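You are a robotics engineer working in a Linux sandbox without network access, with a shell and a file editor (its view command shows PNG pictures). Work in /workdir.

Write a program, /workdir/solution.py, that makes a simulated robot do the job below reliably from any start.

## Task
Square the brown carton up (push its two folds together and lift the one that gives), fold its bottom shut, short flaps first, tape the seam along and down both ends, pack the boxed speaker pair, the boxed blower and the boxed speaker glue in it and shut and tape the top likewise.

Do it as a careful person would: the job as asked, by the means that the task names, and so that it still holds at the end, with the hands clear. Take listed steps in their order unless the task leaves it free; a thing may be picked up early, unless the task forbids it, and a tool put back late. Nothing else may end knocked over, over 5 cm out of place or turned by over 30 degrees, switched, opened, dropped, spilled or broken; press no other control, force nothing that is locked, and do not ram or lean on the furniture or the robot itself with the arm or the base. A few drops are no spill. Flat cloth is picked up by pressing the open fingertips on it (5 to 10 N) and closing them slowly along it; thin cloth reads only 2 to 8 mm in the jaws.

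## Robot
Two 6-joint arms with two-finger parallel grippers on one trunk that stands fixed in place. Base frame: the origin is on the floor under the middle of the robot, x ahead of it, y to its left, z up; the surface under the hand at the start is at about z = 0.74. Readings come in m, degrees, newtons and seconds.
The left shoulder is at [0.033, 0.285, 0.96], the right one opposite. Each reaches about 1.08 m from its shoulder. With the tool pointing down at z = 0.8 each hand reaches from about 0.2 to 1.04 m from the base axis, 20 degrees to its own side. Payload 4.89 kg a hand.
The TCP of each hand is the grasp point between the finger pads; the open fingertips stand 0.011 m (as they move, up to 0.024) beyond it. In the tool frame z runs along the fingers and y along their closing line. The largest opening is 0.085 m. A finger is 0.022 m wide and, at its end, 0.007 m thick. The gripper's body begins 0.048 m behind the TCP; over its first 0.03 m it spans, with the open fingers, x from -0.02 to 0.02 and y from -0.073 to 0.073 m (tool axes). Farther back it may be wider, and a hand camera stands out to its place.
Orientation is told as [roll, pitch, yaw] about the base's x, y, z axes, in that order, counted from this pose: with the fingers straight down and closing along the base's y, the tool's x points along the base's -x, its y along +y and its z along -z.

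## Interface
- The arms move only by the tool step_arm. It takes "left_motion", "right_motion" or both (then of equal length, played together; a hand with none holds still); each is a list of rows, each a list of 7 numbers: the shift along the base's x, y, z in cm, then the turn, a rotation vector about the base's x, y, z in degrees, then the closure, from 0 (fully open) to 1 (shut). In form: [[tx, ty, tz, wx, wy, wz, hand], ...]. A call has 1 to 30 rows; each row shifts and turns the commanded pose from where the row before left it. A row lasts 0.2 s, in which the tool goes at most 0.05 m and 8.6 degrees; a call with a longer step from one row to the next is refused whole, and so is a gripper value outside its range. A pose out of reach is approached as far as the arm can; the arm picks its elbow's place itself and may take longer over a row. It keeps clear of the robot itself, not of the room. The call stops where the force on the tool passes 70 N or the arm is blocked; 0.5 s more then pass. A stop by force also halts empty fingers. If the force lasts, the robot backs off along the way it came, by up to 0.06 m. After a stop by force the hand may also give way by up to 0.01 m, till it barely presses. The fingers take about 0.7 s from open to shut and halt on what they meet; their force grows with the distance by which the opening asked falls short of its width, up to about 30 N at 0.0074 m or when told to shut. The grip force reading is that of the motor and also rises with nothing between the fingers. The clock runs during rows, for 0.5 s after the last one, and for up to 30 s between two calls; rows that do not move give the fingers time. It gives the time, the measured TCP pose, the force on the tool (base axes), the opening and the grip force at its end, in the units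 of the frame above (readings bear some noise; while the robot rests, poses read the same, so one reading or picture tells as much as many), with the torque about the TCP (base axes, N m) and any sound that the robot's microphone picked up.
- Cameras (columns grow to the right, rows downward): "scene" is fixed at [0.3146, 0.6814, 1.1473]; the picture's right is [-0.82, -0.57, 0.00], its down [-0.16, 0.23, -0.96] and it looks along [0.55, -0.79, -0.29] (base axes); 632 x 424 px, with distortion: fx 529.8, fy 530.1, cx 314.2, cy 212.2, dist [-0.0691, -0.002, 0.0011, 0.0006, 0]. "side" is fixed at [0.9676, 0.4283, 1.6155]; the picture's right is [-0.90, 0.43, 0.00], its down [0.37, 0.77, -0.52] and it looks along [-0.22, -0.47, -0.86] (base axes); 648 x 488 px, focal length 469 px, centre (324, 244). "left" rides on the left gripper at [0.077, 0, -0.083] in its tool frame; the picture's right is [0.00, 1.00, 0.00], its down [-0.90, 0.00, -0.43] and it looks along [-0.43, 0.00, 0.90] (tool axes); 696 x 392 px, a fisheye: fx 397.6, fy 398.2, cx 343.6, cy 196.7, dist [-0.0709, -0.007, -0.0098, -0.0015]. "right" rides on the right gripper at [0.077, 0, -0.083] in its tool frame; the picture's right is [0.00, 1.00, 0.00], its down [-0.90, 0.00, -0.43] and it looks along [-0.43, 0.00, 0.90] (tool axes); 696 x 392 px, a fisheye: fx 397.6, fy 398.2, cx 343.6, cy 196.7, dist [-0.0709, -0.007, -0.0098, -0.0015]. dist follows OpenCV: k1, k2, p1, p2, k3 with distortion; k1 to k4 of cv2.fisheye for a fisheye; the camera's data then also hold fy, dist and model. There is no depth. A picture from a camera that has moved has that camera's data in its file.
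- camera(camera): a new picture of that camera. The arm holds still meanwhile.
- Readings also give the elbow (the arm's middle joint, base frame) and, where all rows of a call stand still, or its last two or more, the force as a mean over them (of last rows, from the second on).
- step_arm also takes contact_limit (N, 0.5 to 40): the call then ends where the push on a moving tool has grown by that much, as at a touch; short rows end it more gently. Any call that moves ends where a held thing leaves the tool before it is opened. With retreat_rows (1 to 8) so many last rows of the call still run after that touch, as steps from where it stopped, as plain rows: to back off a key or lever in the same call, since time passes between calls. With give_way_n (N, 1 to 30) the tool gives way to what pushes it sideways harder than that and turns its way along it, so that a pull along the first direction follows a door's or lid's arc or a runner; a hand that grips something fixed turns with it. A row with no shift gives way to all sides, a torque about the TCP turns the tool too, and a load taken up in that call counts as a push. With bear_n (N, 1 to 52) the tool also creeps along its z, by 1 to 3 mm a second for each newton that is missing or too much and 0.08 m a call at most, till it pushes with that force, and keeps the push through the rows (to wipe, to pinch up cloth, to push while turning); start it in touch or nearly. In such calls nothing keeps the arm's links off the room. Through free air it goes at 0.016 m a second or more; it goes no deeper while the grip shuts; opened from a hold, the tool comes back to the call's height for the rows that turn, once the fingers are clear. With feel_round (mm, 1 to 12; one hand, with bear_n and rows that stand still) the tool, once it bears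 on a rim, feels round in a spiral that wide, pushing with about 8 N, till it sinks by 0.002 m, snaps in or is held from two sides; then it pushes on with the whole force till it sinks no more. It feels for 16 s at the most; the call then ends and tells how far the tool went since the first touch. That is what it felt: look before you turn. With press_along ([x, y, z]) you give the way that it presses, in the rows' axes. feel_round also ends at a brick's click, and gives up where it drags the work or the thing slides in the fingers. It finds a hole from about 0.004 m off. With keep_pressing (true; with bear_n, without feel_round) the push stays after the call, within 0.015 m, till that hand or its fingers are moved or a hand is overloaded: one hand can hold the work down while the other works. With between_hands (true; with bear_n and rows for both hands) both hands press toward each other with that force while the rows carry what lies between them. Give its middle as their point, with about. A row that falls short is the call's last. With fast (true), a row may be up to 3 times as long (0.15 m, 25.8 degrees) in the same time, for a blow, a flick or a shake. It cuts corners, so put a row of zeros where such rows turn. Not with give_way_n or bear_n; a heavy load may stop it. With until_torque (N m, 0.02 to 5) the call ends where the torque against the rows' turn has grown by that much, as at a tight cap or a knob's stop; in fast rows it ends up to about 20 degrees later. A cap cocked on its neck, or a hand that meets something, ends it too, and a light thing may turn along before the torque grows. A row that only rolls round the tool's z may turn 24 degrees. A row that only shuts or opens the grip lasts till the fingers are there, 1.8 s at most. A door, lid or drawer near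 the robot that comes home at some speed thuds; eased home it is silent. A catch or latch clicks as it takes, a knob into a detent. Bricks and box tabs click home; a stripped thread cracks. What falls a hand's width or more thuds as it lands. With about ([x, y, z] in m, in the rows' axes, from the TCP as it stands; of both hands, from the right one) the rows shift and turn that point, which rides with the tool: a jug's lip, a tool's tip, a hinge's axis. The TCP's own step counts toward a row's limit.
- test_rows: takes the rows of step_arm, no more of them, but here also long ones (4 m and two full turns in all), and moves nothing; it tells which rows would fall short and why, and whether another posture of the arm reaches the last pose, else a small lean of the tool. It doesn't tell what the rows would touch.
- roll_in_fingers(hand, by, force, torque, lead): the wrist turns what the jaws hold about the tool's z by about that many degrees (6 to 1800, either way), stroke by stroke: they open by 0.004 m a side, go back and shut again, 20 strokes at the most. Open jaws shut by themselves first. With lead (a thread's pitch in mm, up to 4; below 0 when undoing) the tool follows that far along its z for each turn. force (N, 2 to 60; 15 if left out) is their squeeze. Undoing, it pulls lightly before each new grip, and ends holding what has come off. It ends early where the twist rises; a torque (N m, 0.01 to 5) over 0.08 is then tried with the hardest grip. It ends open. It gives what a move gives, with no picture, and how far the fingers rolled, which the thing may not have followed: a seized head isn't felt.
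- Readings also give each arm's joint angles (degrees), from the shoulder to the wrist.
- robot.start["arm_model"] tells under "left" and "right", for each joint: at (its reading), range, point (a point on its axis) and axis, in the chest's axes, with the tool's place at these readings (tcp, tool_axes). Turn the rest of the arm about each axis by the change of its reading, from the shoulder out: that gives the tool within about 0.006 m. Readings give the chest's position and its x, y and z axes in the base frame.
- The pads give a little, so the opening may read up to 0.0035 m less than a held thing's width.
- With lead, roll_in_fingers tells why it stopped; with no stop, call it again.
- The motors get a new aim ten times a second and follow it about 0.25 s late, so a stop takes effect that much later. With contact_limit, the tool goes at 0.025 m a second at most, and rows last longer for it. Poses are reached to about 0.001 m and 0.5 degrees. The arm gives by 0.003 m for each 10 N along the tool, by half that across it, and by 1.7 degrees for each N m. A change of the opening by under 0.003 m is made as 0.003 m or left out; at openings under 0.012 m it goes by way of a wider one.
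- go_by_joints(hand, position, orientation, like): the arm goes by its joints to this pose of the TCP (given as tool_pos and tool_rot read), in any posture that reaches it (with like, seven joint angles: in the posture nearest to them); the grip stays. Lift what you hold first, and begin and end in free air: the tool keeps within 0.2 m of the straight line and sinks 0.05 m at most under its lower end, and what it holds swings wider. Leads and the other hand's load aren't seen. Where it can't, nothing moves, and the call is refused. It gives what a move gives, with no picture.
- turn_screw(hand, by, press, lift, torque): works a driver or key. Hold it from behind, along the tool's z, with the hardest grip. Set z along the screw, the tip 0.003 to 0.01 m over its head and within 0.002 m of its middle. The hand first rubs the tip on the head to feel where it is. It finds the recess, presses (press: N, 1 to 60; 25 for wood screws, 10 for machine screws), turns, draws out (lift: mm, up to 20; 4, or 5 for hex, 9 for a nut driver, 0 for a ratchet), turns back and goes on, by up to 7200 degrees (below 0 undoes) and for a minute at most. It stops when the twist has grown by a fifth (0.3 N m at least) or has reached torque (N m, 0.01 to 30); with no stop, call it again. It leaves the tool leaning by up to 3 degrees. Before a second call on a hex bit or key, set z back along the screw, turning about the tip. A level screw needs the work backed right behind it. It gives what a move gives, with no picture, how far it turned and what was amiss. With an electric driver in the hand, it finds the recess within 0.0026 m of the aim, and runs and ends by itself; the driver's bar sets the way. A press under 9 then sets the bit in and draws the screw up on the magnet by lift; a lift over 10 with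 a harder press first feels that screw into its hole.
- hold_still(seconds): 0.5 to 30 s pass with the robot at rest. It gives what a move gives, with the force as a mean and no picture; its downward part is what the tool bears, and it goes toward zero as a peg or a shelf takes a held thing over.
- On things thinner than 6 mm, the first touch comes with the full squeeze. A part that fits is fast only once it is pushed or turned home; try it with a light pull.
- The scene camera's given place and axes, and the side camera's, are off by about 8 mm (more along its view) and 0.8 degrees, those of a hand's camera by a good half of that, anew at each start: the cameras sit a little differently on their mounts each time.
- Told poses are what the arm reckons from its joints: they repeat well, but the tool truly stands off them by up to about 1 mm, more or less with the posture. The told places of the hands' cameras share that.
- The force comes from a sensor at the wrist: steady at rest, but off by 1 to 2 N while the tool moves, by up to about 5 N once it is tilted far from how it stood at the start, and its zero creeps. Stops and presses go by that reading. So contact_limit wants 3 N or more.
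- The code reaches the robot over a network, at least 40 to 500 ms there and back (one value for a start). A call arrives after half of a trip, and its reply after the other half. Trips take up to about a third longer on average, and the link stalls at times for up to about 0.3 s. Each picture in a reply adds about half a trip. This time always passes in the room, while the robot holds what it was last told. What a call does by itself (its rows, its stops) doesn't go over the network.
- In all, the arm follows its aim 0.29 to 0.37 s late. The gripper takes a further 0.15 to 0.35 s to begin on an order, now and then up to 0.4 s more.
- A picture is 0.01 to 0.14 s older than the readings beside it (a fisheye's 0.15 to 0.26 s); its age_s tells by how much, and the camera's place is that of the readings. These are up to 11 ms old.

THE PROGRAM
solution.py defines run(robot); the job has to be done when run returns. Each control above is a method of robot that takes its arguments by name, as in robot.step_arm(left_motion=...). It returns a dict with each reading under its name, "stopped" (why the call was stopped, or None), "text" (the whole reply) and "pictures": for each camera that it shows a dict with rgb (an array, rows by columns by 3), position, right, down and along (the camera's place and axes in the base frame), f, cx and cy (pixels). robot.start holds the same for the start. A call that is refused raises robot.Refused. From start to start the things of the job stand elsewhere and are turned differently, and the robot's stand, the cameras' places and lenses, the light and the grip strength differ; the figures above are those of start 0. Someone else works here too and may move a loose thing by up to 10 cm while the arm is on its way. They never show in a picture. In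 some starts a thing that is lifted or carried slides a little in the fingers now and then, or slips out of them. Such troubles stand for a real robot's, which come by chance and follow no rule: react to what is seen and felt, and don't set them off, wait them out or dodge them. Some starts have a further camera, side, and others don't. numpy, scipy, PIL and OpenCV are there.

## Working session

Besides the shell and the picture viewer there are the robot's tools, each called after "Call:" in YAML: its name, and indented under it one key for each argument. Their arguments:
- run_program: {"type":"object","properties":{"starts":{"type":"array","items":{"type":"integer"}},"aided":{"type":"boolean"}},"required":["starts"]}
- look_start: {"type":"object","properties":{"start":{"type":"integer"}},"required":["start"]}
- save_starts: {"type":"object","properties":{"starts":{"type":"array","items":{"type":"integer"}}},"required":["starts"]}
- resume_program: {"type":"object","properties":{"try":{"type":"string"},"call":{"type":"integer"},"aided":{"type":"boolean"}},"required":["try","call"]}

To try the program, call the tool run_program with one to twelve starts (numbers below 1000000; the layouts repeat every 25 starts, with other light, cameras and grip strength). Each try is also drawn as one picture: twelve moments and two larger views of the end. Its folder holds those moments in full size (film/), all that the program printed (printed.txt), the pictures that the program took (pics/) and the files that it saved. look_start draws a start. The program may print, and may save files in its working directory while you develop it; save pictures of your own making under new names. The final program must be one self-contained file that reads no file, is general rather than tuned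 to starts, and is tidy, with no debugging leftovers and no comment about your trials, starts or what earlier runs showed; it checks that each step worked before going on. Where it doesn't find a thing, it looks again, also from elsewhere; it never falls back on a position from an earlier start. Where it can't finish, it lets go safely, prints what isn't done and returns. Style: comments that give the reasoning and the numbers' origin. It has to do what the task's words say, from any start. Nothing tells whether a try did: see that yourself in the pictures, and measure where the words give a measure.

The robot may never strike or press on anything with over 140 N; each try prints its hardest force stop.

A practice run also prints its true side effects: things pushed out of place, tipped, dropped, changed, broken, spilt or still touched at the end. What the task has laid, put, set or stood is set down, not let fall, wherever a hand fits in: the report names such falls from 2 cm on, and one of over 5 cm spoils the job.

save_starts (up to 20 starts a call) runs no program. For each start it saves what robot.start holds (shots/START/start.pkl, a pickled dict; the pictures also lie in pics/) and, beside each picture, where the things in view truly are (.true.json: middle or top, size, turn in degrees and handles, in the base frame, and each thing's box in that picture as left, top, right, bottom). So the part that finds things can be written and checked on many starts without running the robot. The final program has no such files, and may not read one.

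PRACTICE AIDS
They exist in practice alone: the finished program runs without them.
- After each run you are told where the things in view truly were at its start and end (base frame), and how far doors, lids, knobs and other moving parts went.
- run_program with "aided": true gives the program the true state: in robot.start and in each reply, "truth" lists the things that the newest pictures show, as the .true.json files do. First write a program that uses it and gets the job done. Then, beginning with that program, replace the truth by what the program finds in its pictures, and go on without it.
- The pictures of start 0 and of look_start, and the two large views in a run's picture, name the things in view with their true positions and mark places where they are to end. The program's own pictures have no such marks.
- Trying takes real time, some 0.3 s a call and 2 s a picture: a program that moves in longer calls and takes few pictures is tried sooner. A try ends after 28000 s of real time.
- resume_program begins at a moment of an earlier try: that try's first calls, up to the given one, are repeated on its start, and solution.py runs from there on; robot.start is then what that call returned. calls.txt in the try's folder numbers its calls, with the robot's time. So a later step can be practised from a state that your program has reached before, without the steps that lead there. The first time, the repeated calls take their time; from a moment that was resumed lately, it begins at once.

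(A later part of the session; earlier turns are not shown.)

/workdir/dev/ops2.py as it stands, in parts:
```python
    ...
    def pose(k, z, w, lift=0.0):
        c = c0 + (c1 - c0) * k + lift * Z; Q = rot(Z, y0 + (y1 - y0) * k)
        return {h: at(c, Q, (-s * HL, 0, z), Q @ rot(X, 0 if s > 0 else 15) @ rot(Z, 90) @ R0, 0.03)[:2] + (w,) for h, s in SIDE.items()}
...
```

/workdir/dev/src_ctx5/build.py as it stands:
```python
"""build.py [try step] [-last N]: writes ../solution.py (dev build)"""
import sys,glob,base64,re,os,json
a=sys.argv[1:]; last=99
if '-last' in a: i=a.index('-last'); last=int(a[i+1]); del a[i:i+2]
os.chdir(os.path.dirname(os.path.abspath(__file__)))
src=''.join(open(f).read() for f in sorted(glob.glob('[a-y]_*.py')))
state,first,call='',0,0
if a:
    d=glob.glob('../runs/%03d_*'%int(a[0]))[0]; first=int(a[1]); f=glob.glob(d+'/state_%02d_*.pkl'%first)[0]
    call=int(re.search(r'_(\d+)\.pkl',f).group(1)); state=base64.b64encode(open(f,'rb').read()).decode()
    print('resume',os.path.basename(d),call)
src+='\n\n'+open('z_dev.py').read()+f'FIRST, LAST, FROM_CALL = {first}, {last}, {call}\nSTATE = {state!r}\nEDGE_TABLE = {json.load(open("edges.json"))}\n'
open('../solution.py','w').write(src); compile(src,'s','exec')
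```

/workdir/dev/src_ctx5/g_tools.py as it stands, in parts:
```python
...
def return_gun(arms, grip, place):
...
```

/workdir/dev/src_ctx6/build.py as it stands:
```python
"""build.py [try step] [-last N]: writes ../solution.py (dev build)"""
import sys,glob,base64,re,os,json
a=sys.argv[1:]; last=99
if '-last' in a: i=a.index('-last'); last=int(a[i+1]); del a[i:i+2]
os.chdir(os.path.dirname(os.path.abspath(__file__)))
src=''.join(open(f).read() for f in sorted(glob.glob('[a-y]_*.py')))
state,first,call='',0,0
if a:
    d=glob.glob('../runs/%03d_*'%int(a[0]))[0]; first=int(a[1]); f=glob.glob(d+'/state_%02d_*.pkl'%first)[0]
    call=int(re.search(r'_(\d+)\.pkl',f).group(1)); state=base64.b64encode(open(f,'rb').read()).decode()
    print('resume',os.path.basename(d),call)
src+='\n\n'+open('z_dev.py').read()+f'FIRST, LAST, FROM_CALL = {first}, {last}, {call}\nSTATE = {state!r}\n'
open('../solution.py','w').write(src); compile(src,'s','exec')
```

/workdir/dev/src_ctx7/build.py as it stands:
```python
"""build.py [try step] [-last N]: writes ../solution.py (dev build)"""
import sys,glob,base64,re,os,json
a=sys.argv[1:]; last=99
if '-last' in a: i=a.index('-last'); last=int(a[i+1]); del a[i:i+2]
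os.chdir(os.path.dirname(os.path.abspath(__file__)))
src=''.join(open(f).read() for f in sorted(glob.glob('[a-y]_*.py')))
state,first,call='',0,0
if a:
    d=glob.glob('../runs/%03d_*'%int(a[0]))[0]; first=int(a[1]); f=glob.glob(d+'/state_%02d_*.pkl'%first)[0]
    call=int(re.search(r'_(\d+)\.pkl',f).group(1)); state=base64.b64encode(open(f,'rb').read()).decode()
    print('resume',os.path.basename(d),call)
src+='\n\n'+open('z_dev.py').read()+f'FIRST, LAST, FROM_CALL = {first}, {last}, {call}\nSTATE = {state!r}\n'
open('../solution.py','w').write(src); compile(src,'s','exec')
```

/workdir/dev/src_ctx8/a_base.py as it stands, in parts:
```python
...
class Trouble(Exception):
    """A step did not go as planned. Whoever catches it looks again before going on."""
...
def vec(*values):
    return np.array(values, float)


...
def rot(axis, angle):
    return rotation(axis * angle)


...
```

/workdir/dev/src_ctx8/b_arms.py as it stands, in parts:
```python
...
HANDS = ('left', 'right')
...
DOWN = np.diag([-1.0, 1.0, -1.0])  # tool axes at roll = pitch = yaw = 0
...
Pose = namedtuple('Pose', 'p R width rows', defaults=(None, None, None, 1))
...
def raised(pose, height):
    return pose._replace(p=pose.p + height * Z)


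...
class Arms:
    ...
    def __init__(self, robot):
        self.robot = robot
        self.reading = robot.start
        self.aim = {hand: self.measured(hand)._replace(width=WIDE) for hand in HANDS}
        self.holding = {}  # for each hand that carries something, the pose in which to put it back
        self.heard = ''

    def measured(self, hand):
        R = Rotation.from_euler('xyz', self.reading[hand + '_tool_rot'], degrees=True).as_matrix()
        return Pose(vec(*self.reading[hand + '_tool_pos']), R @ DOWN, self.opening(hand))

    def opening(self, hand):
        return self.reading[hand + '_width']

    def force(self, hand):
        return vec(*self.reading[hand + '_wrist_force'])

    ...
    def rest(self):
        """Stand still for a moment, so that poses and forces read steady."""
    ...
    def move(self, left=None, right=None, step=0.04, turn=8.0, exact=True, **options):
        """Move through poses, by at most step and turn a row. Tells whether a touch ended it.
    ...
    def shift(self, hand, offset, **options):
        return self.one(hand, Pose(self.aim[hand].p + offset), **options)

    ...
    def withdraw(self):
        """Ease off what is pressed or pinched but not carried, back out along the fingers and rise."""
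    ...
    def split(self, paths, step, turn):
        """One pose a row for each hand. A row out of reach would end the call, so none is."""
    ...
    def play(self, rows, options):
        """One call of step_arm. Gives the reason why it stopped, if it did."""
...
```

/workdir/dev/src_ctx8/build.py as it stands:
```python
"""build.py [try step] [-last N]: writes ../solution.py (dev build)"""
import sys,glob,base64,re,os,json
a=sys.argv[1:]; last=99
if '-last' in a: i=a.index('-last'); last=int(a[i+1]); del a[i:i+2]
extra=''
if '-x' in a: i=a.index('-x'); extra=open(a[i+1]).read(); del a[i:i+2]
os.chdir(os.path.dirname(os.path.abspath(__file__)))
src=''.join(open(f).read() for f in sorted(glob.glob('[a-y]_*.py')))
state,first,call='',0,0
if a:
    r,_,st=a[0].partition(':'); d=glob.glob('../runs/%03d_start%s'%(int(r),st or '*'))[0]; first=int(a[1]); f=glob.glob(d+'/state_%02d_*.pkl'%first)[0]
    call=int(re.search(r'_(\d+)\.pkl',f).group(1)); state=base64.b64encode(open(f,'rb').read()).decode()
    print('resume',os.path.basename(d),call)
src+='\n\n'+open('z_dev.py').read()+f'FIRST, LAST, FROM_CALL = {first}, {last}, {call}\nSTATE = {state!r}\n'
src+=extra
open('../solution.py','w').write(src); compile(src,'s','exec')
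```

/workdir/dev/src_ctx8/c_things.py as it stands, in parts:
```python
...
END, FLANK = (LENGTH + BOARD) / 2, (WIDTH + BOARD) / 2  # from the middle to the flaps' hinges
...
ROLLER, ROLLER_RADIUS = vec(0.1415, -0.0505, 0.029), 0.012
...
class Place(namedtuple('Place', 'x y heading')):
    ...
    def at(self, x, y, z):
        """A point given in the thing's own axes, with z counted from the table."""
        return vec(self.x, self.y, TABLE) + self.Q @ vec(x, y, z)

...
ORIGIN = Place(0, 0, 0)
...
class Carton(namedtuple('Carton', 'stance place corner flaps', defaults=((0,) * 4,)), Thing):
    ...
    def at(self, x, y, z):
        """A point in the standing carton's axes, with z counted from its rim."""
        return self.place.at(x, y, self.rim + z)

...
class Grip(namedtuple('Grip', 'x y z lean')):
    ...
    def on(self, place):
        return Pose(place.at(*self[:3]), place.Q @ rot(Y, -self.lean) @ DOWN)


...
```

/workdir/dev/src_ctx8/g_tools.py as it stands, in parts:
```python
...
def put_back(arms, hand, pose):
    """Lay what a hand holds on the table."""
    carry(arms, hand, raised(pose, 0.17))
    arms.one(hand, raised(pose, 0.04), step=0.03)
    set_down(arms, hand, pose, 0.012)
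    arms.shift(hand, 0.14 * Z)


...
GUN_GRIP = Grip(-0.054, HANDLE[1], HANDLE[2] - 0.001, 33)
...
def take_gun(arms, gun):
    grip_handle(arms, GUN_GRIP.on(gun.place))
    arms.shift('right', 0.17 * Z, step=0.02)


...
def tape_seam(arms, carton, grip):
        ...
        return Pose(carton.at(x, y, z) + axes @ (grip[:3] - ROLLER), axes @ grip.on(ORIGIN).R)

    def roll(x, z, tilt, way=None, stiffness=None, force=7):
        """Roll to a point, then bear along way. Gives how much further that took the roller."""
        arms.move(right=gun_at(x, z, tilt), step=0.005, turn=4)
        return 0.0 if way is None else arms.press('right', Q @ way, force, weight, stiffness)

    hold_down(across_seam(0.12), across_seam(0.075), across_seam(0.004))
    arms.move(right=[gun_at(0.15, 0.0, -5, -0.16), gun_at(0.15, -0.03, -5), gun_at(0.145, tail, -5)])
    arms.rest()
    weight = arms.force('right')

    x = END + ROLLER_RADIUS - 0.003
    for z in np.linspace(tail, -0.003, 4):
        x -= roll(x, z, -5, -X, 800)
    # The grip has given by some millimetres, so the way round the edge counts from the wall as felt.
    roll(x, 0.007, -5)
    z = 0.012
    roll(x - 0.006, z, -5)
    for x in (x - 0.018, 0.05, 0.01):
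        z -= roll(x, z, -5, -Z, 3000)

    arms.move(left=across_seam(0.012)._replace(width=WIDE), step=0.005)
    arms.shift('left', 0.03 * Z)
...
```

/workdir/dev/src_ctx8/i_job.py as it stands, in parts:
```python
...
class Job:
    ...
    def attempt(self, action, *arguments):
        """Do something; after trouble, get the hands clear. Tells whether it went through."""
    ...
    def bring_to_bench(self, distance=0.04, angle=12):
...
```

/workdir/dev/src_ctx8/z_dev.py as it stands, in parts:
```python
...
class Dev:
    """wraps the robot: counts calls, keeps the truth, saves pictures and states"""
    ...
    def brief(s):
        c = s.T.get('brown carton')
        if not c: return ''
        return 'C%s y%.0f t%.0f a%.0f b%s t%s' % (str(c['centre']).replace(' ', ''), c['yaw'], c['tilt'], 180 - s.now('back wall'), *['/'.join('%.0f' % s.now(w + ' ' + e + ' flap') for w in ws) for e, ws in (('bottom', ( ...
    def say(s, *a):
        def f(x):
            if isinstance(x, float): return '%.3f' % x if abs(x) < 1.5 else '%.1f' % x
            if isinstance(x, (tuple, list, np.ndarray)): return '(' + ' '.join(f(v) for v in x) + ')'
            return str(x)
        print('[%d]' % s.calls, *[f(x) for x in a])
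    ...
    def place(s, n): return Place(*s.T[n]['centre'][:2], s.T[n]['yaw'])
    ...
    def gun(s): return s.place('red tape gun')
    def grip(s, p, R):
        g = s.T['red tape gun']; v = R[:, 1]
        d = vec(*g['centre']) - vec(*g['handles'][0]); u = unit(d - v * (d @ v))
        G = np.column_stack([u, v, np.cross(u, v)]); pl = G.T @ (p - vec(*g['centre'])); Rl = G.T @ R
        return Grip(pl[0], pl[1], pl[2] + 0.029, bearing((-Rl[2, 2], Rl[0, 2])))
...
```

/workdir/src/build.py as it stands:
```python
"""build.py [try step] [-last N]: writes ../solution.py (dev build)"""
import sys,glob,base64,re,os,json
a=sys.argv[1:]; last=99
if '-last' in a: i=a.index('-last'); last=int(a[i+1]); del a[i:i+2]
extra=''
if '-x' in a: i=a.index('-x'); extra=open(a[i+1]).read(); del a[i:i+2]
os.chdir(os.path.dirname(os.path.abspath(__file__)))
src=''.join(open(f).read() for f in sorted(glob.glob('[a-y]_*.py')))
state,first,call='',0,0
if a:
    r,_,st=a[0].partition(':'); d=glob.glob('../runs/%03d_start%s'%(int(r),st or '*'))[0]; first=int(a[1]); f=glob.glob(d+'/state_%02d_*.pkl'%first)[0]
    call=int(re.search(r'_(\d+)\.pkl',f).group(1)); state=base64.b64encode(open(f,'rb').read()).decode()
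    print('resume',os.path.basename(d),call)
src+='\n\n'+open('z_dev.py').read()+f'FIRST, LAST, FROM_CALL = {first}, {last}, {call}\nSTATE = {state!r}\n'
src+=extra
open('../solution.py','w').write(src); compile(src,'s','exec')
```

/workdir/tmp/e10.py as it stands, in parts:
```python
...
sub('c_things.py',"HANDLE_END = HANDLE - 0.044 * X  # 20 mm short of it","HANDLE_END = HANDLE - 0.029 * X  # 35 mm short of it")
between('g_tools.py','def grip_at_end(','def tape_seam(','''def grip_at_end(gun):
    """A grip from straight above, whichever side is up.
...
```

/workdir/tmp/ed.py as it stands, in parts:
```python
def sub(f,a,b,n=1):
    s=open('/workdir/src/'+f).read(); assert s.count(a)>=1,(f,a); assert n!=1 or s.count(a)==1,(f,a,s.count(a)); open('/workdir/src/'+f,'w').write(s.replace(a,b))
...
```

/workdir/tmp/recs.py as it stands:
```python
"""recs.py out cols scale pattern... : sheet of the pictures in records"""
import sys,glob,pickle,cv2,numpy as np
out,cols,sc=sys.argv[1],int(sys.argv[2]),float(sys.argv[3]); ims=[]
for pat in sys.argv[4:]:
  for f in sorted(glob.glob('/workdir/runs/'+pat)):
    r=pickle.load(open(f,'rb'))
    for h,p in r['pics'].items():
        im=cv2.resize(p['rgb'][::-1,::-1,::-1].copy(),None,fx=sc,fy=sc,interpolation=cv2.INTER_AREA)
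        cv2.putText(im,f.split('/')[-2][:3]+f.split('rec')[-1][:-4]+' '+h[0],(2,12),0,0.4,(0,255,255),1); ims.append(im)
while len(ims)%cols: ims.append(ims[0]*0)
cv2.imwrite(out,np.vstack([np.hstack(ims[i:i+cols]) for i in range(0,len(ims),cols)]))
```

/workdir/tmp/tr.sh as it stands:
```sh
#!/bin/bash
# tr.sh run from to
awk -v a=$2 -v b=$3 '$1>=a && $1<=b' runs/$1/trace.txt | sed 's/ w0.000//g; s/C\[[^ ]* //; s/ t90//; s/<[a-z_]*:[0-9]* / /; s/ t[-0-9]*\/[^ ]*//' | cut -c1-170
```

View /workdir/tmp/s.png

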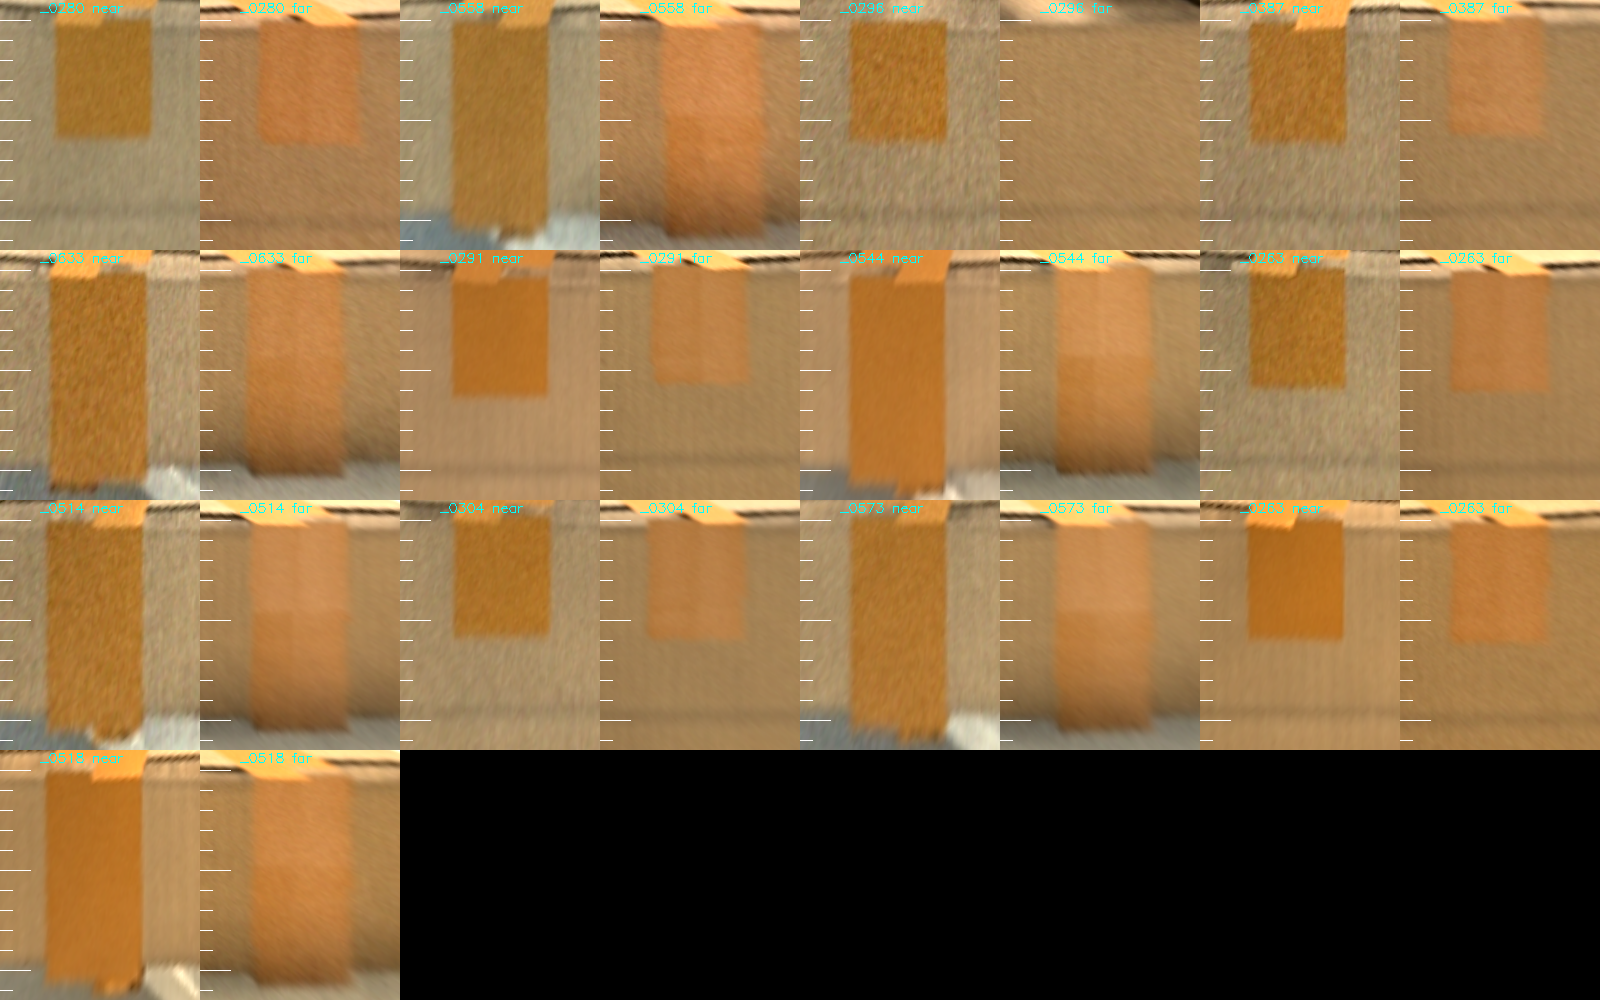

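```bash
cd /workdir && cat > tmp/x_stick.py <<'E'
def scratch(job):
    arms = job.arms; arms.__init__(DEV); arms.holding['right'] = None
    for h in HANDS: arms.aim[h] = arms.measured(h)
    arms.aim['right'] = arms.aim['right']._replace(width=0.0)
    for c in ('scene', 'right'):
        DEV.camera(camera=c)
    DEV.say('true grip', DEV.grip(*arms.measured('right')[:2]), DEV.T['red tape gun'])
    Q = rot(Z, -18.5)
    for k in range(8):
        arms.shift('right', -0.001 * Q @ X, step=0.003); DEV.camera(camera='right')
        DEV.say(k, arms.force('right'), arms.force('left'), arms.heard, DEV.grip(*arms.measured('right')[:2]))
E
python src/build.py 64:47 6 -x tmp/x_stick.py
```

```text
resume 064_start47 205
```

Call:
resume_program:
  try: "064_start47"
  call: 231
  aided: true

```text
start 47: the program ran to its end; ended at 425 s after 18 calls; force stops 0; side effects: spares carton back bottom is still touched; spares carton front bottom is still touched; spares gun is still touched; picture: runs/065_start47/film.png
truly, at the start (base frame, m): brown carton middle [0.845, -0.125, 0.742], turned -90.0 degrees; boxed speaker pair middle [0.694, 0.143, 0.755], turned -72.0 degrees; brown carton inside top [0.8, -0.125, 0.818], turned -90.0 degrees; boxed blower middle [1.044, 0.07, 0.755], turned -53.0 degrees; boxed speaker glue middle [0.785, 0.039, 0.758], turned 177.0 degrees; brown carton back bottom flap middle [0.756, -0.275, 0.751], turned to 0.0 degrees (shut 90.0, open 0.0); brown carton right bottom flap middle [0.76, -0.31, 0.744], turned to -0.0 degrees (shut 90.0, open 0.0); brown carton front bottom flap middle [0.756, -0.125, 0.742], turned to 0.0 degrees (shut 90.0, open 0.0); brown carton back wall middle [0.845, -0.275, 0.751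], turned to 178.0 degrees (shut 90.0, open 0.0); brown carton left bottom flap middle [0.76, -0.09, 0.748], turned to 0.0 degrees (shut 90.0, open 0.0); brown carton right wall middle [0.845, -0.31, 0.744], turned to 2.0 degrees (shut 90.0, open 0.0); brown carton left wall middle [0.845, -0.09, 0.748], turned to 2.0 degrees (shut 90.0, open 0.0)
truly, at the end (base frame, m): brown carton middle [0.7, -0.126, 0.866], turned -18.0 degrees; boxed speaker pair middle [0.722, 0.228, 0.755], turned -70.0 degrees; brown carton inside top [0.723, -0.053, 0.911], turned -18.0 degrees; boxed blower middle [0.927, 0.232, 0.755], turned -53.0 degrees; boxed speaker glue middle [0.831, 0.177, 0.758], turned 177.0 degrees; brown carton left bottom flap middle [0.656, -0.033, 0.913], turned to 90.0 degrees (shut 90.0, open 0.0); brown carton front bottom flap middle [0.711, -0.09, 0.917], turned to 90.3 degrees (shut 90.0, open 0.0); brown carton back bottom flap middle [0.741, -0.018, 0.917], turned to 90.3 degrees (shut 90.0, open 0.0); red tape gun middle [0.899, -0.101, 1.012], turned 77.0 degrees; brown carton left wall middle [0.62, -0.019, 0.866], turned to 87.4 degrees (shut 90.0, open 0.0); brown carton back wall middle [0.753, 0.018, 0.867], turned to 92.6 degrees (shut 90.0, open 0.0); brown carton right bottom flap middle [0.797, -0.075, 0.913], turned to 90.0 degrees (shut 90.0, open 0.0); brown carton left top flap middle [0.62, -0.019, 0.781], turned to 0.0 degrees (shut 90.0, open 0.0); brown carton right wall middle [0.833, -0.088, 0.867], turned to 87.4 degrees (shut 90.0, open 0.0); brown carton front top flap middle [0.7, -0.124, 0.778], turned to 2.3 degrees (shut 90.0, open 0.0); brown carton back top flap middle [0.753, 0.018, 0.778], turned to 0.6 degrees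 (shut 90.0, open 0.0)
truly, parts that move: brown carton back bottom flap turns from 90 (shut) to 0 (open) degrees: 0 at the start, -0.5 to 90.3 on the way, 90.3 at the end; brown carton right bottom flap turns from 90 (shut) to 0 (open) degrees: -0 at the start, -0 to 99 on the way, 90 at the end; brown carton front bottom flap turns from 90 (shut) to 0 (open) degrees: 0 at the start, -0.9 to 90.3 on the way, 90.3 at the end; brown carton back wall turns from 90 (shut) to 0 (open) degrees: 178 at the start, 45 to 178 on the way, 92.6 at the end; brown carton left bottom flap turns from 90 (shut) to 0 (open) degrees: 0 at the start, 0 to 162.9 on the way, 90 at the end; brown carton right wall turns from 90 (shut) to 0 (open) degrees: 2 at the start, 2 to 135 on the way, 87.4 at the end; brown carton left wall turns from 90 (shut) to 0 (open) degrees: 2 at the start, 2 to 135 on the way, 87.4 at the end; brown carton right top flap turns from 90 (shut) to 0 (open) degrees: -0 at the start, -0 to -0 on the way, -0 at the end
[207] true grip (-0.055 -0.018 0.030 45.7) {'name': 'red tape gun', 'centre': [0.903, -0.103, 1.011], 'size': [0.307, 0.125, 0.058], 'yaw': 90.0, 'tilt': 96, 'foot_top_z': [0.853, 1.169], 'handles': [[0.887, -0.108, 1.105]]}
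[209] 0 (3.5 -2.6 -6.5) (-4.1 2.6 18.8)  (-0.054 -0.018 0.030 45.9)
[211] 1 (4.3 -2.2 -6.5) (-4.0 2.1 18.9)  (-0.054 -0.017 0.030 45.8)
[213] 2 (4.5 -2.2 -5.8) (-3.8 2.3 18.8)  (-0.054 -0.017 0.030 45.8)
[215] 3 (5.1 -2.4 -5.9) (-3.7 2.2 18.8)  (-0.054 -0.017 0.030 45.8)
[217] 4 (5.7 -2.5 -5.6) (-4.1 2.6 19.0)  (-0.054 -0.018 0.030 46.0)
[219] 5 (5.8 -2.3 -6.2) (-4.7 2.4 19.5)  (-0.054 -0.018 0.030 45.9)
[221] 6 (5.8 -2.8 -5.7) (-5.3 2.6 19.1)  (-0.055 -0.018 0.030 46.2)
[223] 7 (7.0 -1.7 -5.6) (-5.4 2.5 19.1)  (-0.055 -0.018 0.030 46.1)
```

```bash
cd /workdir && ls runs/065_start47/pics runs/065_start47/film | head -40; python - <<'E'
import cv2,glob,numpy as np
a=sorted(glob.glob('/workdir/runs/065_start47/pics/*_right.png'))[-1]; b=sorted(glob.glob('/workdir/runs/065_start47/pics/*_scene.png'))[-1]
A=cv2.imread(a);B=cv2.imread(b)
H=max(A.shape[0],B.shape[0])
cv2.imwrite('/workdir/tmp/s.png',np.hstack([cv2.copyMakeBorder(i,0,H-i.shape[0],0,0,0) for i in (A,B)]))
E
grep -n "^2[23][0-9] " runs/064_start47/calls.txt | head -12 | cut -c1-200
```

```text
runs/065_start47/film:
00_0s.png
01_33s.png
02_51s.png
03_75s.png
04_101s.png
05_126s.png
06_158s.png
07_188s.png
08_238s.png
09_303s.png
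10_356s.png
11_425s.png

runs/065_start47/pics:
271_scene.json
271_scene.png
272_right.json
272_right.png
274_right.json
274_right.png
276_right.json
276_right.png
278_right.json
278_right.png
280_right.json
280_right.png
282_right.json
282_right.png
284_right.json
284_right.png
286_right.json
286_right.png
288_right.json
288_right.png
220:220 393.6 s camera
221:221 396.5 s step_arm
222:222 399.0 s step_arm
223:223 400.2 s step_arm
224:224 401.3 s step_arm
225:225 402.5 s step_arm
226:226 404.0 s step_arm
227:227 410.4 s step_arm
228:228 411.6 s hold_still
229:229 413.3 s step_arm
230:230 414.3 s step_arm
231:231 415.2 s step_arm
```

View /workdir/tmp/s.png

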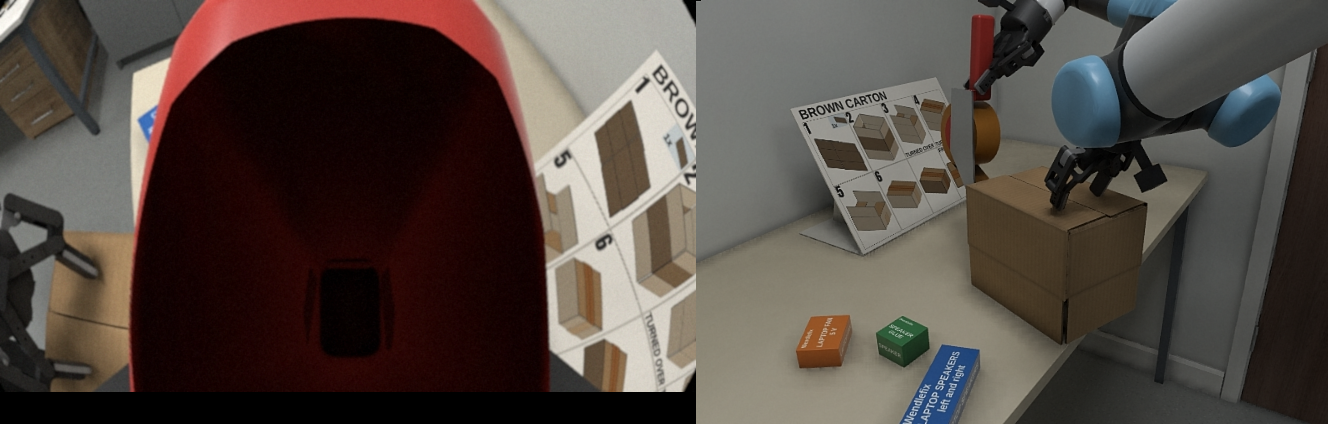

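```bash
cd /workdir/tmp && cat ed.py && cat > e1.py <<'E'
from ed import *
sub('g_tools.py', """    arms.move(right=[gun_at(0.15, 0.0, -5, -0.16), gun_at(0.15, -0.03, -5), gun_at(0.145, tail, -5)])
    arms.rest()
    weight = arms.force('right')

    x = END + ROLLER_RADIUS - 0.003
    for z in np.linspace(tail, -0.003, 4):
        x -= roll(x, z, -5, -X, 800)
""", """    approach = [gun_at(0.15, 0.0, -5, -0.16), gun_at(0.15, -0.03, -5), gun_at(0.145, tail, -5)]
    arms.move(right=approach)
    arms.rest()
    weight, arms.heard = arms.force('right'), ''

    x = END + ROLLER_RADIUS - 0.003
    for z in np.linspace(tail, -0.003, 4):
        x -= roll(x, z, -5, -X, 800)
    if 'rip' not in arms.heard:
        arms.move(right=approach[1::-1], step=0.02)
        raise Trouble('no tape was heard to come off the roll')
""")
E
python e1.py; cat > x_rec.py <<'E'
def scratch(job):
    arms = job.arms; arms.__init__(DEV); home = job.gun
    rng = np.random.default_rng(SEED + int(1000 * home.place.x))
    for k in range(DROPS):
        try:
            carton = job.carton; Q = carton.Q; grip = GUN_GRIP._replace(lean=40)
            def gun_at(x, z, tilt, y=0.0):
                axes = Q @ rot(Y, -tilt) @ np.column_stack([-Z, X, -Y])
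                return Pose(carton.at(x, y, z) + axes @ (grip[:3] - ROLLER), axes @ grip.on(ORIGIN).R)
            take_gun(arms, job.gun); shown = Pose(vec(0.66, -0.4, 1.02), rot(Y, -30) @ DOWN); arms.move(right=shown)
            kind = rng.integers(2)
            if kind: path = [gun_at(0.15, 0.0, -5, -0.16), gun_at(0.15, -0.03, -5)]
            else:
                arms.move(right=gun_at(0.05, 0.05, 10, -0.22)); pose = raised(grip.on(home.place), 0.17)
                path = [pose._replace(p=vec(*pose.p[:2], arms.aim['right'].p[2])), pose]
            rows = arms.split({'right': path}, 0.04, 8)['right']; n = int(rng.integers(3, len(rows) - 1)); arms.holding.clear()
            rows = [r._replace(width=0.0 if i < n else 0.03) for i, r in enumerate(rows)][:n + 4][:30]
            arms.play({'right': rows}, {}); arms.rest(); DEV.say('DROP', kind, n, arms.aim['right'].p, arms.opening('right'))
            arms.withdraw()
            job.return_gun(home); job.bring_to_bench(0.02, 6); DEV.say('HOME', DEV.gun(), DEV.brief()[:26])
        except (Lost, Trouble) as e: DEV.say('FAILED', e); break
SEED, DROPS = 1, 10
E
cd ..; python src/build.py 64:33 6 -x tmp/x_rec.py
```

```text
def sub(f,a,b,n=1):
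    s=open('/workdir/src/'+f).read(); assert s.count(a)>=1,(f,a); assert n!=1 or s.count(a)==1,(f,a,s.count(a)); open('/workdir/src/'+f,'w').write(s.replace(a,b))
def between(f,a,b,new):
    s=open('/workdir/src/'+f).read(); assert s.count(a)==1,(f,a,s.count(a)); i=s.index(a); j=s.index(b,i+1) if b else len(s); open('/workdir/src/'+f,'w').write(s[:i]+new+s[j:])
resume 064_start33 172
```

Call:
resume_program:
  try: "064_start33"
  call: 172
  aided: true

```text
start 33: the program ran to its end; ended at 419 s after 47 calls; force stops 0; side effects: none; picture: runs/066_start33/film.png
truly, at the start (base frame, m): brown carton middle [0.771, -0.078, 0.742], turned -86.0 degrees; boxed speaker pair middle [1.045, 0.13, 0.755], turned 149.0 degrees; brown carton inside top [0.726, -0.081, 0.818], turned -86.0 degrees; boxed blower middle [0.877, 0.277, 0.755], turned 63.0 degrees; boxed speaker glue middle [0.913, 0.061, 0.758], turned -64.0 degrees; brown carton back bottom flap middle [0.692, -0.234, 0.751], turned to 0.0 degrees (shut 90.0, open 0.0); brown carton right bottom flap middle [0.698, -0.268, 0.744], turned to -0.0 degrees (shut 90.0, open 0.0); brown carton front bottom flap middle [0.682, -0.084, 0.742], turned to 0.0 degrees (shut 90.0, open 0.0); brown carton left bottom flap middle [0.684, -0.049, 0.748], turned to 0.0 degrees (shut 90.0, open 0.0); brown carton back wall middle [0.78, -0.228, 0.751], turned to 178.0 degrees (shut 90.0, open 0.0); brown carton right wall middle [0.783, -0.263, 0.744], turned to 2.0 degrees (shut 90.0, open 0.0); brown carton left wall middle [0.768, -0.043, 0.748], turned to 2.0 degrees (shut 90.0, open 0.0); brown carton back top flap middle [0.869, -0.222, 0.751], turned to 0.0 degrees (shut 90.0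, open 0.0); brown carton right top flap middle [0.867, -0.257, 0.744], turned to -0.0 degrees (shut 90.0, open 0.0); brown carton front top flap middle [0.859, -0.072, 0.742], turned to 0.0 degrees (shut 90.0, open 0.0); brown carton left top flap middle [0.853, -0.038, 0.748], turned to 0.0 degrees (shut 90.0, open 0.0)
truly, at the end (base frame, m): brown carton middle [0.391, -0.015, 0.159], turned -151.0 degrees; boxed speaker pair middle [0.936, 0.368, 0.755], turned 145.0 degrees; boxed blower middle [0.877, 0.277, 0.755], turned 63.0 degrees; boxed speaker glue middle [0.802, 0.191, 0.758], turned -64.0 degrees; door middle [0.05, -0.822, 0.999], turned to 0.0 degrees (shut 0.0, open 100.0)
truly, parts that move: brown carton back bottom flap turns from 90 (shut) to 0 (open) degrees: 0 at the start, -0.9 to 90.3 on the way, 52.8 at the end; brown carton right bottom flap turns from 90 (shut) to 0 (open) degrees: -0 at the start, -0 to 98.8 on the way, 88.7 at the end; brown carton front bottom flap turns from 90 (shut) to 0 (open) degrees: 0 at the start, -1.5 to 90.3 on the way, 49.9 at the end; brown carton left bottom flap turns from 90 (shut) to 0 (open) degrees: 0 at the start, 0 to 163.9 on the way, 88.9 at the end; brown carton back wall turns from 90 (shut) to 0 (open) degrees: 178 at the start, 45 to 178 on the way, 92.5 at the end; brown carton right wall turns from 90 (shut) to 0 (open) degrees: 2 at the start, 2 to 135 on the way, 87.5 at the end; brown carton left wall turns from 90 (shut) to 0 (open) degrees: 2 at the start, 2 to 135 on the way, 87.5 at the end; brown carton back top flap turns from 90 (shut) to 0 (open) degrees: 0 at the start, 0 to 2 on the way, 1.2 at the end
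[180] DROP 1 19 (0.913 -0.115 1.079) 0.030
[219] FAILED stopped in row 18 (left hand): the arm was blocked (arm near the other arm); the commanded pose is now the measured one
```

```bash
cd /workdir && cat > tmp/x_rec.py <<'E'
def scratch(job):
    arms = job.arms; arms.__init__(DEV); home = job.gun
    rng = np.random.default_rng(SEED + int(1000 * home.place.x)); play = arms.play; armed = []
    def play2(rows, options):
        if armed and sys._getframe(2).f_code.co_name == armed[0] and 'right' in rows and len(rows['right']) > 8:
            armed.clear(); r = rows['right']; n = int(rng.integers(3, len(r) - 1))
            r = [p._replace(width=0.0 if i < n else 0.03) for i, p in enumerate(r)][:n + 4][:30]
            play({'right': r}, {}); DEV.say('DROP', n, arms.aim['right'].p)
            return play({'right': [r[-1]._replace(width=0.0)] * 5}, {})
        return play(rows, options)
    arms.play = play2
    def other():
        carton = job.carton; Q = carton.Q; grip = GUN_GRIP._replace(lean=40)
        axes = Q @ rot(Y, -10) @ np.column_stack([-Z, X, -Y])
        take_gun(arms, job.gun); arms.move(right=Pose(vec(0.66, -0.4, 1.02), rot(Y, -30) @ DOWN))
        arms.move(right=Pose(carton.at(0.05, -0.22, 0.05) + axes @ (grip[:3] - ROLLER), axes @ grip.on(ORIGIN).R))
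        armed.append('one'); put_back(arms, 'right', grip.on(home.place))
    for k in range(DROPS):
        try:
            if rng.integers(2): armed.append('tape_seam'); job.attempt(job.run_tape)
            else: job.attempt(other)
            job.return_gun(home); job.bring_to_bench(0.02, 6); DEV.say('HOME', DEV.gun(), DEV.brief()[:26])
        except (Lost, Trouble) as e: DEV.say('FAILED', e); break
_say = Dev.say
Dev.say = lambda s, *a: None if a[0] in ('at', 'grip') else _say(s, *a)
SEED, DROPS = 1, 10
E
python src/build.py 64:33 6 -x tmp/x_rec.py
```

```text
resume 064_start33 172
```

Call:
resume_program:
  try: "064_start33"
  call: 172
  aided: true

```text
start 33: the program ran to its end; ended at 1489 s after 617 calls; force stops 0; side effects: none; picture: runs/067_start33/film.png
truly, at the start (base frame, m): brown carton middle [0.771, -0.078, 0.742], turned -86.0 degrees; boxed speaker pair middle [1.045, 0.13, 0.755], turned 149.0 degrees; brown carton inside top [0.726, -0.081, 0.818], turned -86.0 degrees; boxed blower middle [0.877, 0.277, 0.755], turned 63.0 degrees; boxed speaker glue middle [0.913, 0.061, 0.758], turned -64.0 degrees; brown carton back bottom flap middle [0.692, -0.234, 0.751], turned to 0.0 degrees (shut 90.0, open 0.0); brown carton right bottom flap middle [0.698, -0.268, 0.744], turned to -0.0 degrees (shut 90.0, open 0.0); brown carton front bottom flap middle [0.682, -0.084, 0.742], turned to 0.0 degrees (shut 90.0, open 0.0); brown carton left bottom flap middle [0.684, -0.049, 0.748], turned to 0.0 degrees (shut 90.0, open 0.0); brown carton back wall middle [0.78, -0.228, 0.751], turned to 178.0 degrees (shut 90.0, open 0.0); brown carton right wall middle [0.783, -0.263, 0.744], turned to 2.0 degrees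 (shut 90.0, open 0.0); brown carton left wall middle [0.768, -0.043, 0.748], turned to 2.0 degrees (shut 90.0, open 0.0); brown carton back top flap middle [0.869, -0.222, 0.751], turned to 0.0 degrees (shut 90.0, open 0.0); brown carton right top flap middle [0.867, -0.257, 0.744], turned to -0.0 degrees (shut 90.0, open 0.0); brown carton front top flap middle [0.859, -0.072, 0.742], turned to 0.0 degrees (shut 90.0, open 0.0); brown carton left top flap middle [0.853, -0.038, 0.748], turned to 0.0 degrees (shut 90.0, open 0.0)
truly, at the end (base frame, m): brown carton middle [0.699, -0.129, 0.866], turned -20.0 degrees; boxed speaker pair middle [0.936, 0.368, 0.755], turned 145.0 degrees; boxed blower middle [0.877, 0.277, 0.755], turned 63.0 degrees; boxed speaker glue middle [0.802, 0.191, 0.758], turned -64.0 degrees; red tape gun middle [0.716, -0.698, 0.769], turned 17.0 degrees; brown carton back bottom flap middle [0.748, -0.016, 0.94], turned to 52.8 degrees (shut 90.0, open 0.0); brown carton left bottom flap middle [0.659, -0.034, 0.914], turned to 88.9 degrees (shut 90.0, open 0.0); brown carton left wall middle [0.624, -0.019, 0.866], turned to 87.5 degrees (shut 90.0, open 0.0); brown carton back wall middle [0.758, 0.012, 0.866], turned to 92.5 degrees (shut 90.0, open 0.0); brown carton front bottom flap middle [0.709, -0.101, 0.94], turned to 53.3 degrees (shut 90.0, open 0.0)
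truly, parts that move: brown carton back bottom flap turns from 90 (shut) to 0 (open) degrees: 0 at the start, 0 to 90.3 on the way, 52.8 at the end; brown carton right bottom flap turns from 90 (shut) to 0 (open) degrees: -0 at the start, -0 to 90 on the way, 88.7 at the end; brown carton front bottom flap turns from 90 (shut) to 0 (open) degrees: 0 at the start, 0 to 90.3 on the way, 53.3 at the end; brown carton left bottom flap turns from 90 (shut) to 0 (open) degrees: 0 at the start, 0 to 90 on the way, 88.9 at the end; brown carton back wall turns from 90 (shut) to 0 (open) degrees: 178 at the start, 92.5 to 178 on the way, 92.5 at the end; brown carton right wall turns from 90 (shut) to 0 (open) degrees: 2 at the start, 2 to 87.5 on the way, 87.5 at the end; brown carton left wall turns from 90 (shut) to 0 (open) degrees: 2 at the start, 2 to 87.5 on the way, 87.5 at the end; brown carton back top flap turns from 90 (shut) to 0 (open) degrees: 0 at the start, 0 to 1.7 on the way, 0.8 at the end
3 -0.18 h-112 r178 p-3 n 20 FALLEN err (-7.3 -15.9 3.0) tilt 176
[266] gun 0.81 -0.44 h-108 r181 p-4 n 6 FALLEN err (-3.7 -13.5 2.2) tilt 176
[299] HOME (0.833 -0.546 11.0) C[0.707,-0.13,0.866] y-22 
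[307] DROP 17 (0.785 -0.574 1.090)
Trouble: what the right hand held has slipped out
[320] gun 0.75 -0.60 h23 r-0 p-0 n 6
[351] HOME (0.837 -0.546 11.0) C[0.707,-0.13,0.866] y-22 
[370] DROP 9 (0.800 -0.318 1.081)
Trouble: no tape was heard to come off the roll
[401] gun 0.89 -0.54 h11 r0 p-0 n 6
[419] HOME (0.833 -0.551 12.0) C[0.703,-0.129,0.866] y-21
[427] DROP 6 (0.741 -0.428 1.165)
[440] gun 0.85 -0.54 h11 r0 p-0 n 3
[440] HOME (0.854 -0.540 10.0) C[0.703,-0.129,0.866] y-21
[459] DROP 12 (0.830 -0.298 1.095)
Trouble: what the right hand held has slipped out
[483] gun 1.01 -0.21 h-169 r-88 p-16 n 17 FALLEN err (-14.2 -5.2 1.182) tilt 90
[513] gun 1.00 -0.29 h-144 r180 p-3 n 20 FALLEN err (-14.8 -9.2 3.9) tilt 176
[531] gun 0.82 -0.46 h-143 r179 p-3 n 6 FALLEN err (-11.5 -6.3 3.8) tilt 176
[549] HOME (0.836 -0.546 11.0) C[0.699,-0.129,0.866] y-20
[557] DROP 15 (0.785 -0.574 1.165)
Trouble: what the right hand held has slipped out
[570] gun 0.75 -0.54 h11 r-0 p-0 n 6
[588] HOME (0.836 -0.544 11.0) C[0.699,-0.129,0.866] y-20
[596] DROP 19 (0.785 -0.574 1.014)
Trouble: what the right hand held has slipped out
[612] gun 0.75 -0.72 h-4 r93 p-8 n 9 FALLEN err (13.3 -1.7 7.6) tilt 90
[628] gun 0.74 -0.73 h-5 r93 p-6 n 6 FALLEN err (13.0 0.052 9.8) tilt 91
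[644] gun 0.74 -0.73 h-2 r92 p-8 n 6 FALLEN err (13.4 -0.544 8.2) tilt 90
Trouble: the thing to slide is not under the finger
[659] gun 0.74 -0.73 h-4 r92 p-6 n 6 FALLEN err (12.7 0.155 10.3) tilt 90
[675] gun 0.73 -0.73 h5 r92 p-8 n 6 FALLEN err (12.8 1.307 8.4) tilt 89
Trouble: the thing to slide is not under the finger
[690] gun 0.73 -0.73 h5 r93 p-6 n 6 FALLEN err (12.5 3.6 10.3) tilt 89
[706] gun 0.73 -0.74 h2 r92 p-8 n 6 FALLEN err (12.6 0.771 10.0) tilt 90
Trouble: the thing to slide is not under the finger
[721] gun 0.73 -0.74 h0 r92 p-7 n 6 FALLEN err (12.3 1.8 8.4) tilt 90
[737] gun 0.73 -0.73 h7 r92 p-8 n 6 FALLEN err (12.9 2.8 9.5) tilt 89
Trouble: the thing to slide is not under the finger
[752] gun 0.73 -0.73 h7 r92 p-7 n 6 FALLEN err (11.9 3.9 8.8) tilt 89
[768] gun 0.72 -0.73 h7 r91 p-8 n 6 FALLEN err (12.5 2.3 10.5) tilt 89
Trouble: the thing to slide is not under the finger
[783] gun 0.72 -0.73 h7 r92 p-6 n 6 FALLEN err (11.6 4.0 11.0) tilt 89
[789] FAILED the gun does not get back to its place
```

```bash
cd /workdir && head -12 runs/067_start33/printed.txt; bash tmp/tr.sh 067_start33 612 650 | grep -v shoot | cut -c1-130; python tmp/recs.py tmp/s.png 2 0.9 '067_start33/rec_064[14]*'
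```

```text
[192] DROP 20 (0.909 -0.110 1.065)
Trouble: what the right hand held has slipped out
[216] gun 1.02 -0.13 h-154 r-87 p21 n 17 FALLEN err (-27.1 -10.5 22.6) tilt 90
[246] gun 1.03 -0.18 h-112 r178 p-3 n 20 FALLEN err (-7.3 -15.9 3.0) tilt 176
[266] gun 0.81 -0.44 h-108 r181 p-4 n 6 FALLEN err (-3.7 -13.5 2.2) tilt 176
[299] HOME (0.833 -0.546 11.0) C[0.707,-0.13,0.866] y-22 
[307] DROP 17 (0.785 -0.574 1.090)
Trouble: what the right hand held has slipped out
[320] gun 0.75 -0.60 h23 r-0 p-0 n 6
[351] HOME (0.837 -0.546 11.0) C[0.707,-0.13,0.866] y-22 
[370] DROP 9 (0.800 -0.318 1.081)
Trouble: no tape was heard to come off the roll
613 play2:1971 L p[0.6,0.302,1.1] F[0,-1,1] w0.085 R p[0.776,-0.74,1.101] F[0,-1,0] y-20 a88 b53/89/53/89  
614 play2:1971 R p[0.775,-0.74,0.906] F[0,-1,1] y-20 a88 b53/89/53/89  
615 play2:1971 R p[0.775,-0.74,0.876] F[1,-1,1] y-20 a88 b53/89/53/89 stopped in row 8 (right hand): the force on the tool changed
616 play2:1971 R p[0.78,-0.67,0.859] F[0,-1,1] y-20 a88 b53/89/53/89  
617 play2:1971 R p[0.779,-0.67,0.879] F[0,-1,0] y-20 a88 b53/89/53/89  
618 play2:1971 R p[0.78,-0.67,0.999] F[0,-1,0] y-20 a88 b53/89/53/89  
619 play2:1971 L p[0.664,0.153,1.145] F[0,0,0] w0.085 R p[0.565,-0.185,1.141] F[1,-1,-1] w0.085 y-20 a88 b53/89/53/89  
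623 play2:1971 R p[0.637,-0.662,1.072] F[0,0,0] w0.085 y-20 a88 b53/89/53/89  
626 play2:1971 R p[0.692,-0.633,1.055] F[0,-1,0] w0.085 y-20 a88 b53/89/53/89  
629 play2:1971 L p[0.601,0.301,1.1] F[0,-1,1] w0.085 R p[0.77,-0.746,1.101] F[0,-1,0] y-20 a88 b53/89/53/89  
630 play2:1971 R p[0.77,-0.746,0.906] F[0,-1,0] y-20 a88 b53/89/53/89  
631 play2:1971 R p[0.77,-0.745,0.876] F[0,-1,2] y-20 a88 b53/89/53/89 stopped in row 8 (right hand): the force on the tool changed
632 play2:1971 R p[0.776,-0.676,0.858] F[1,-1,0] y-20 a88 b53/89/53/89  
633 play2:1971 R p[0.776,-0.676,0.878] F[0,-1,0] y-20 a88 b53/89/53/89  
634 play2:1971 R p[0.776,-0.676,0.998] F[0,-2,0] y-20 a88 b53/89/53/89  
635 play2:1971 L p[0.662,0.152,1.145] F[0,0,0] w0.085 R p[0.566,-0.186,1.143] F[0,-1,-1] w0.085 y-20 a88 b53/89/53/89  
639 play2:1971 R p[0.634,-0.664,1.074] F[0,-1,0] w0.085 y-20 a88 b53/89/53/89  
642 play2:1971 R p[0.689,-0.64,1.055] F[0,0,0] w0.085 y-20 a88 b53/89/53/89  
645 play2:1971 L p[0.6,0.301,1.101] F[0,-1,1] w0.085 R p[0.767,-0.747,1.1] F[0,-1,0] y-20 a88 b53/89/53/89  
646 play2:1971 R p[0.767,-0.747,0.904] F[0,-1,1] y-20 a88 b53/89/53/89  
647 play2:1971 R p[0.767,-0.747,0.875] F[0,-1,4] y-20 a88 b53/89/53/89  
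648 play2:1971 L p[0.599,0.3,1.102] F[0,-1,0] w0.085 R p[0.768,-0.749,0.878] F[0,-2,1] w0.012 y-20 a88 b53/89/53/89  
649 play2:1971 L p[0.599,0.3,1.143] F[0,-1,1] w0.085 R p[0.748,-0.733,1.038] F[0,-1,1] w0.012 y-20 a88 b53/89/53/89  
650 play2:1971 L p[0.664,0.152,1.144] F[0,0,0] w0.085 R p[0.566,-0.185,1.14] F[1,-1,0] w0.085 y-20 a88 b53/89/53/89  
```

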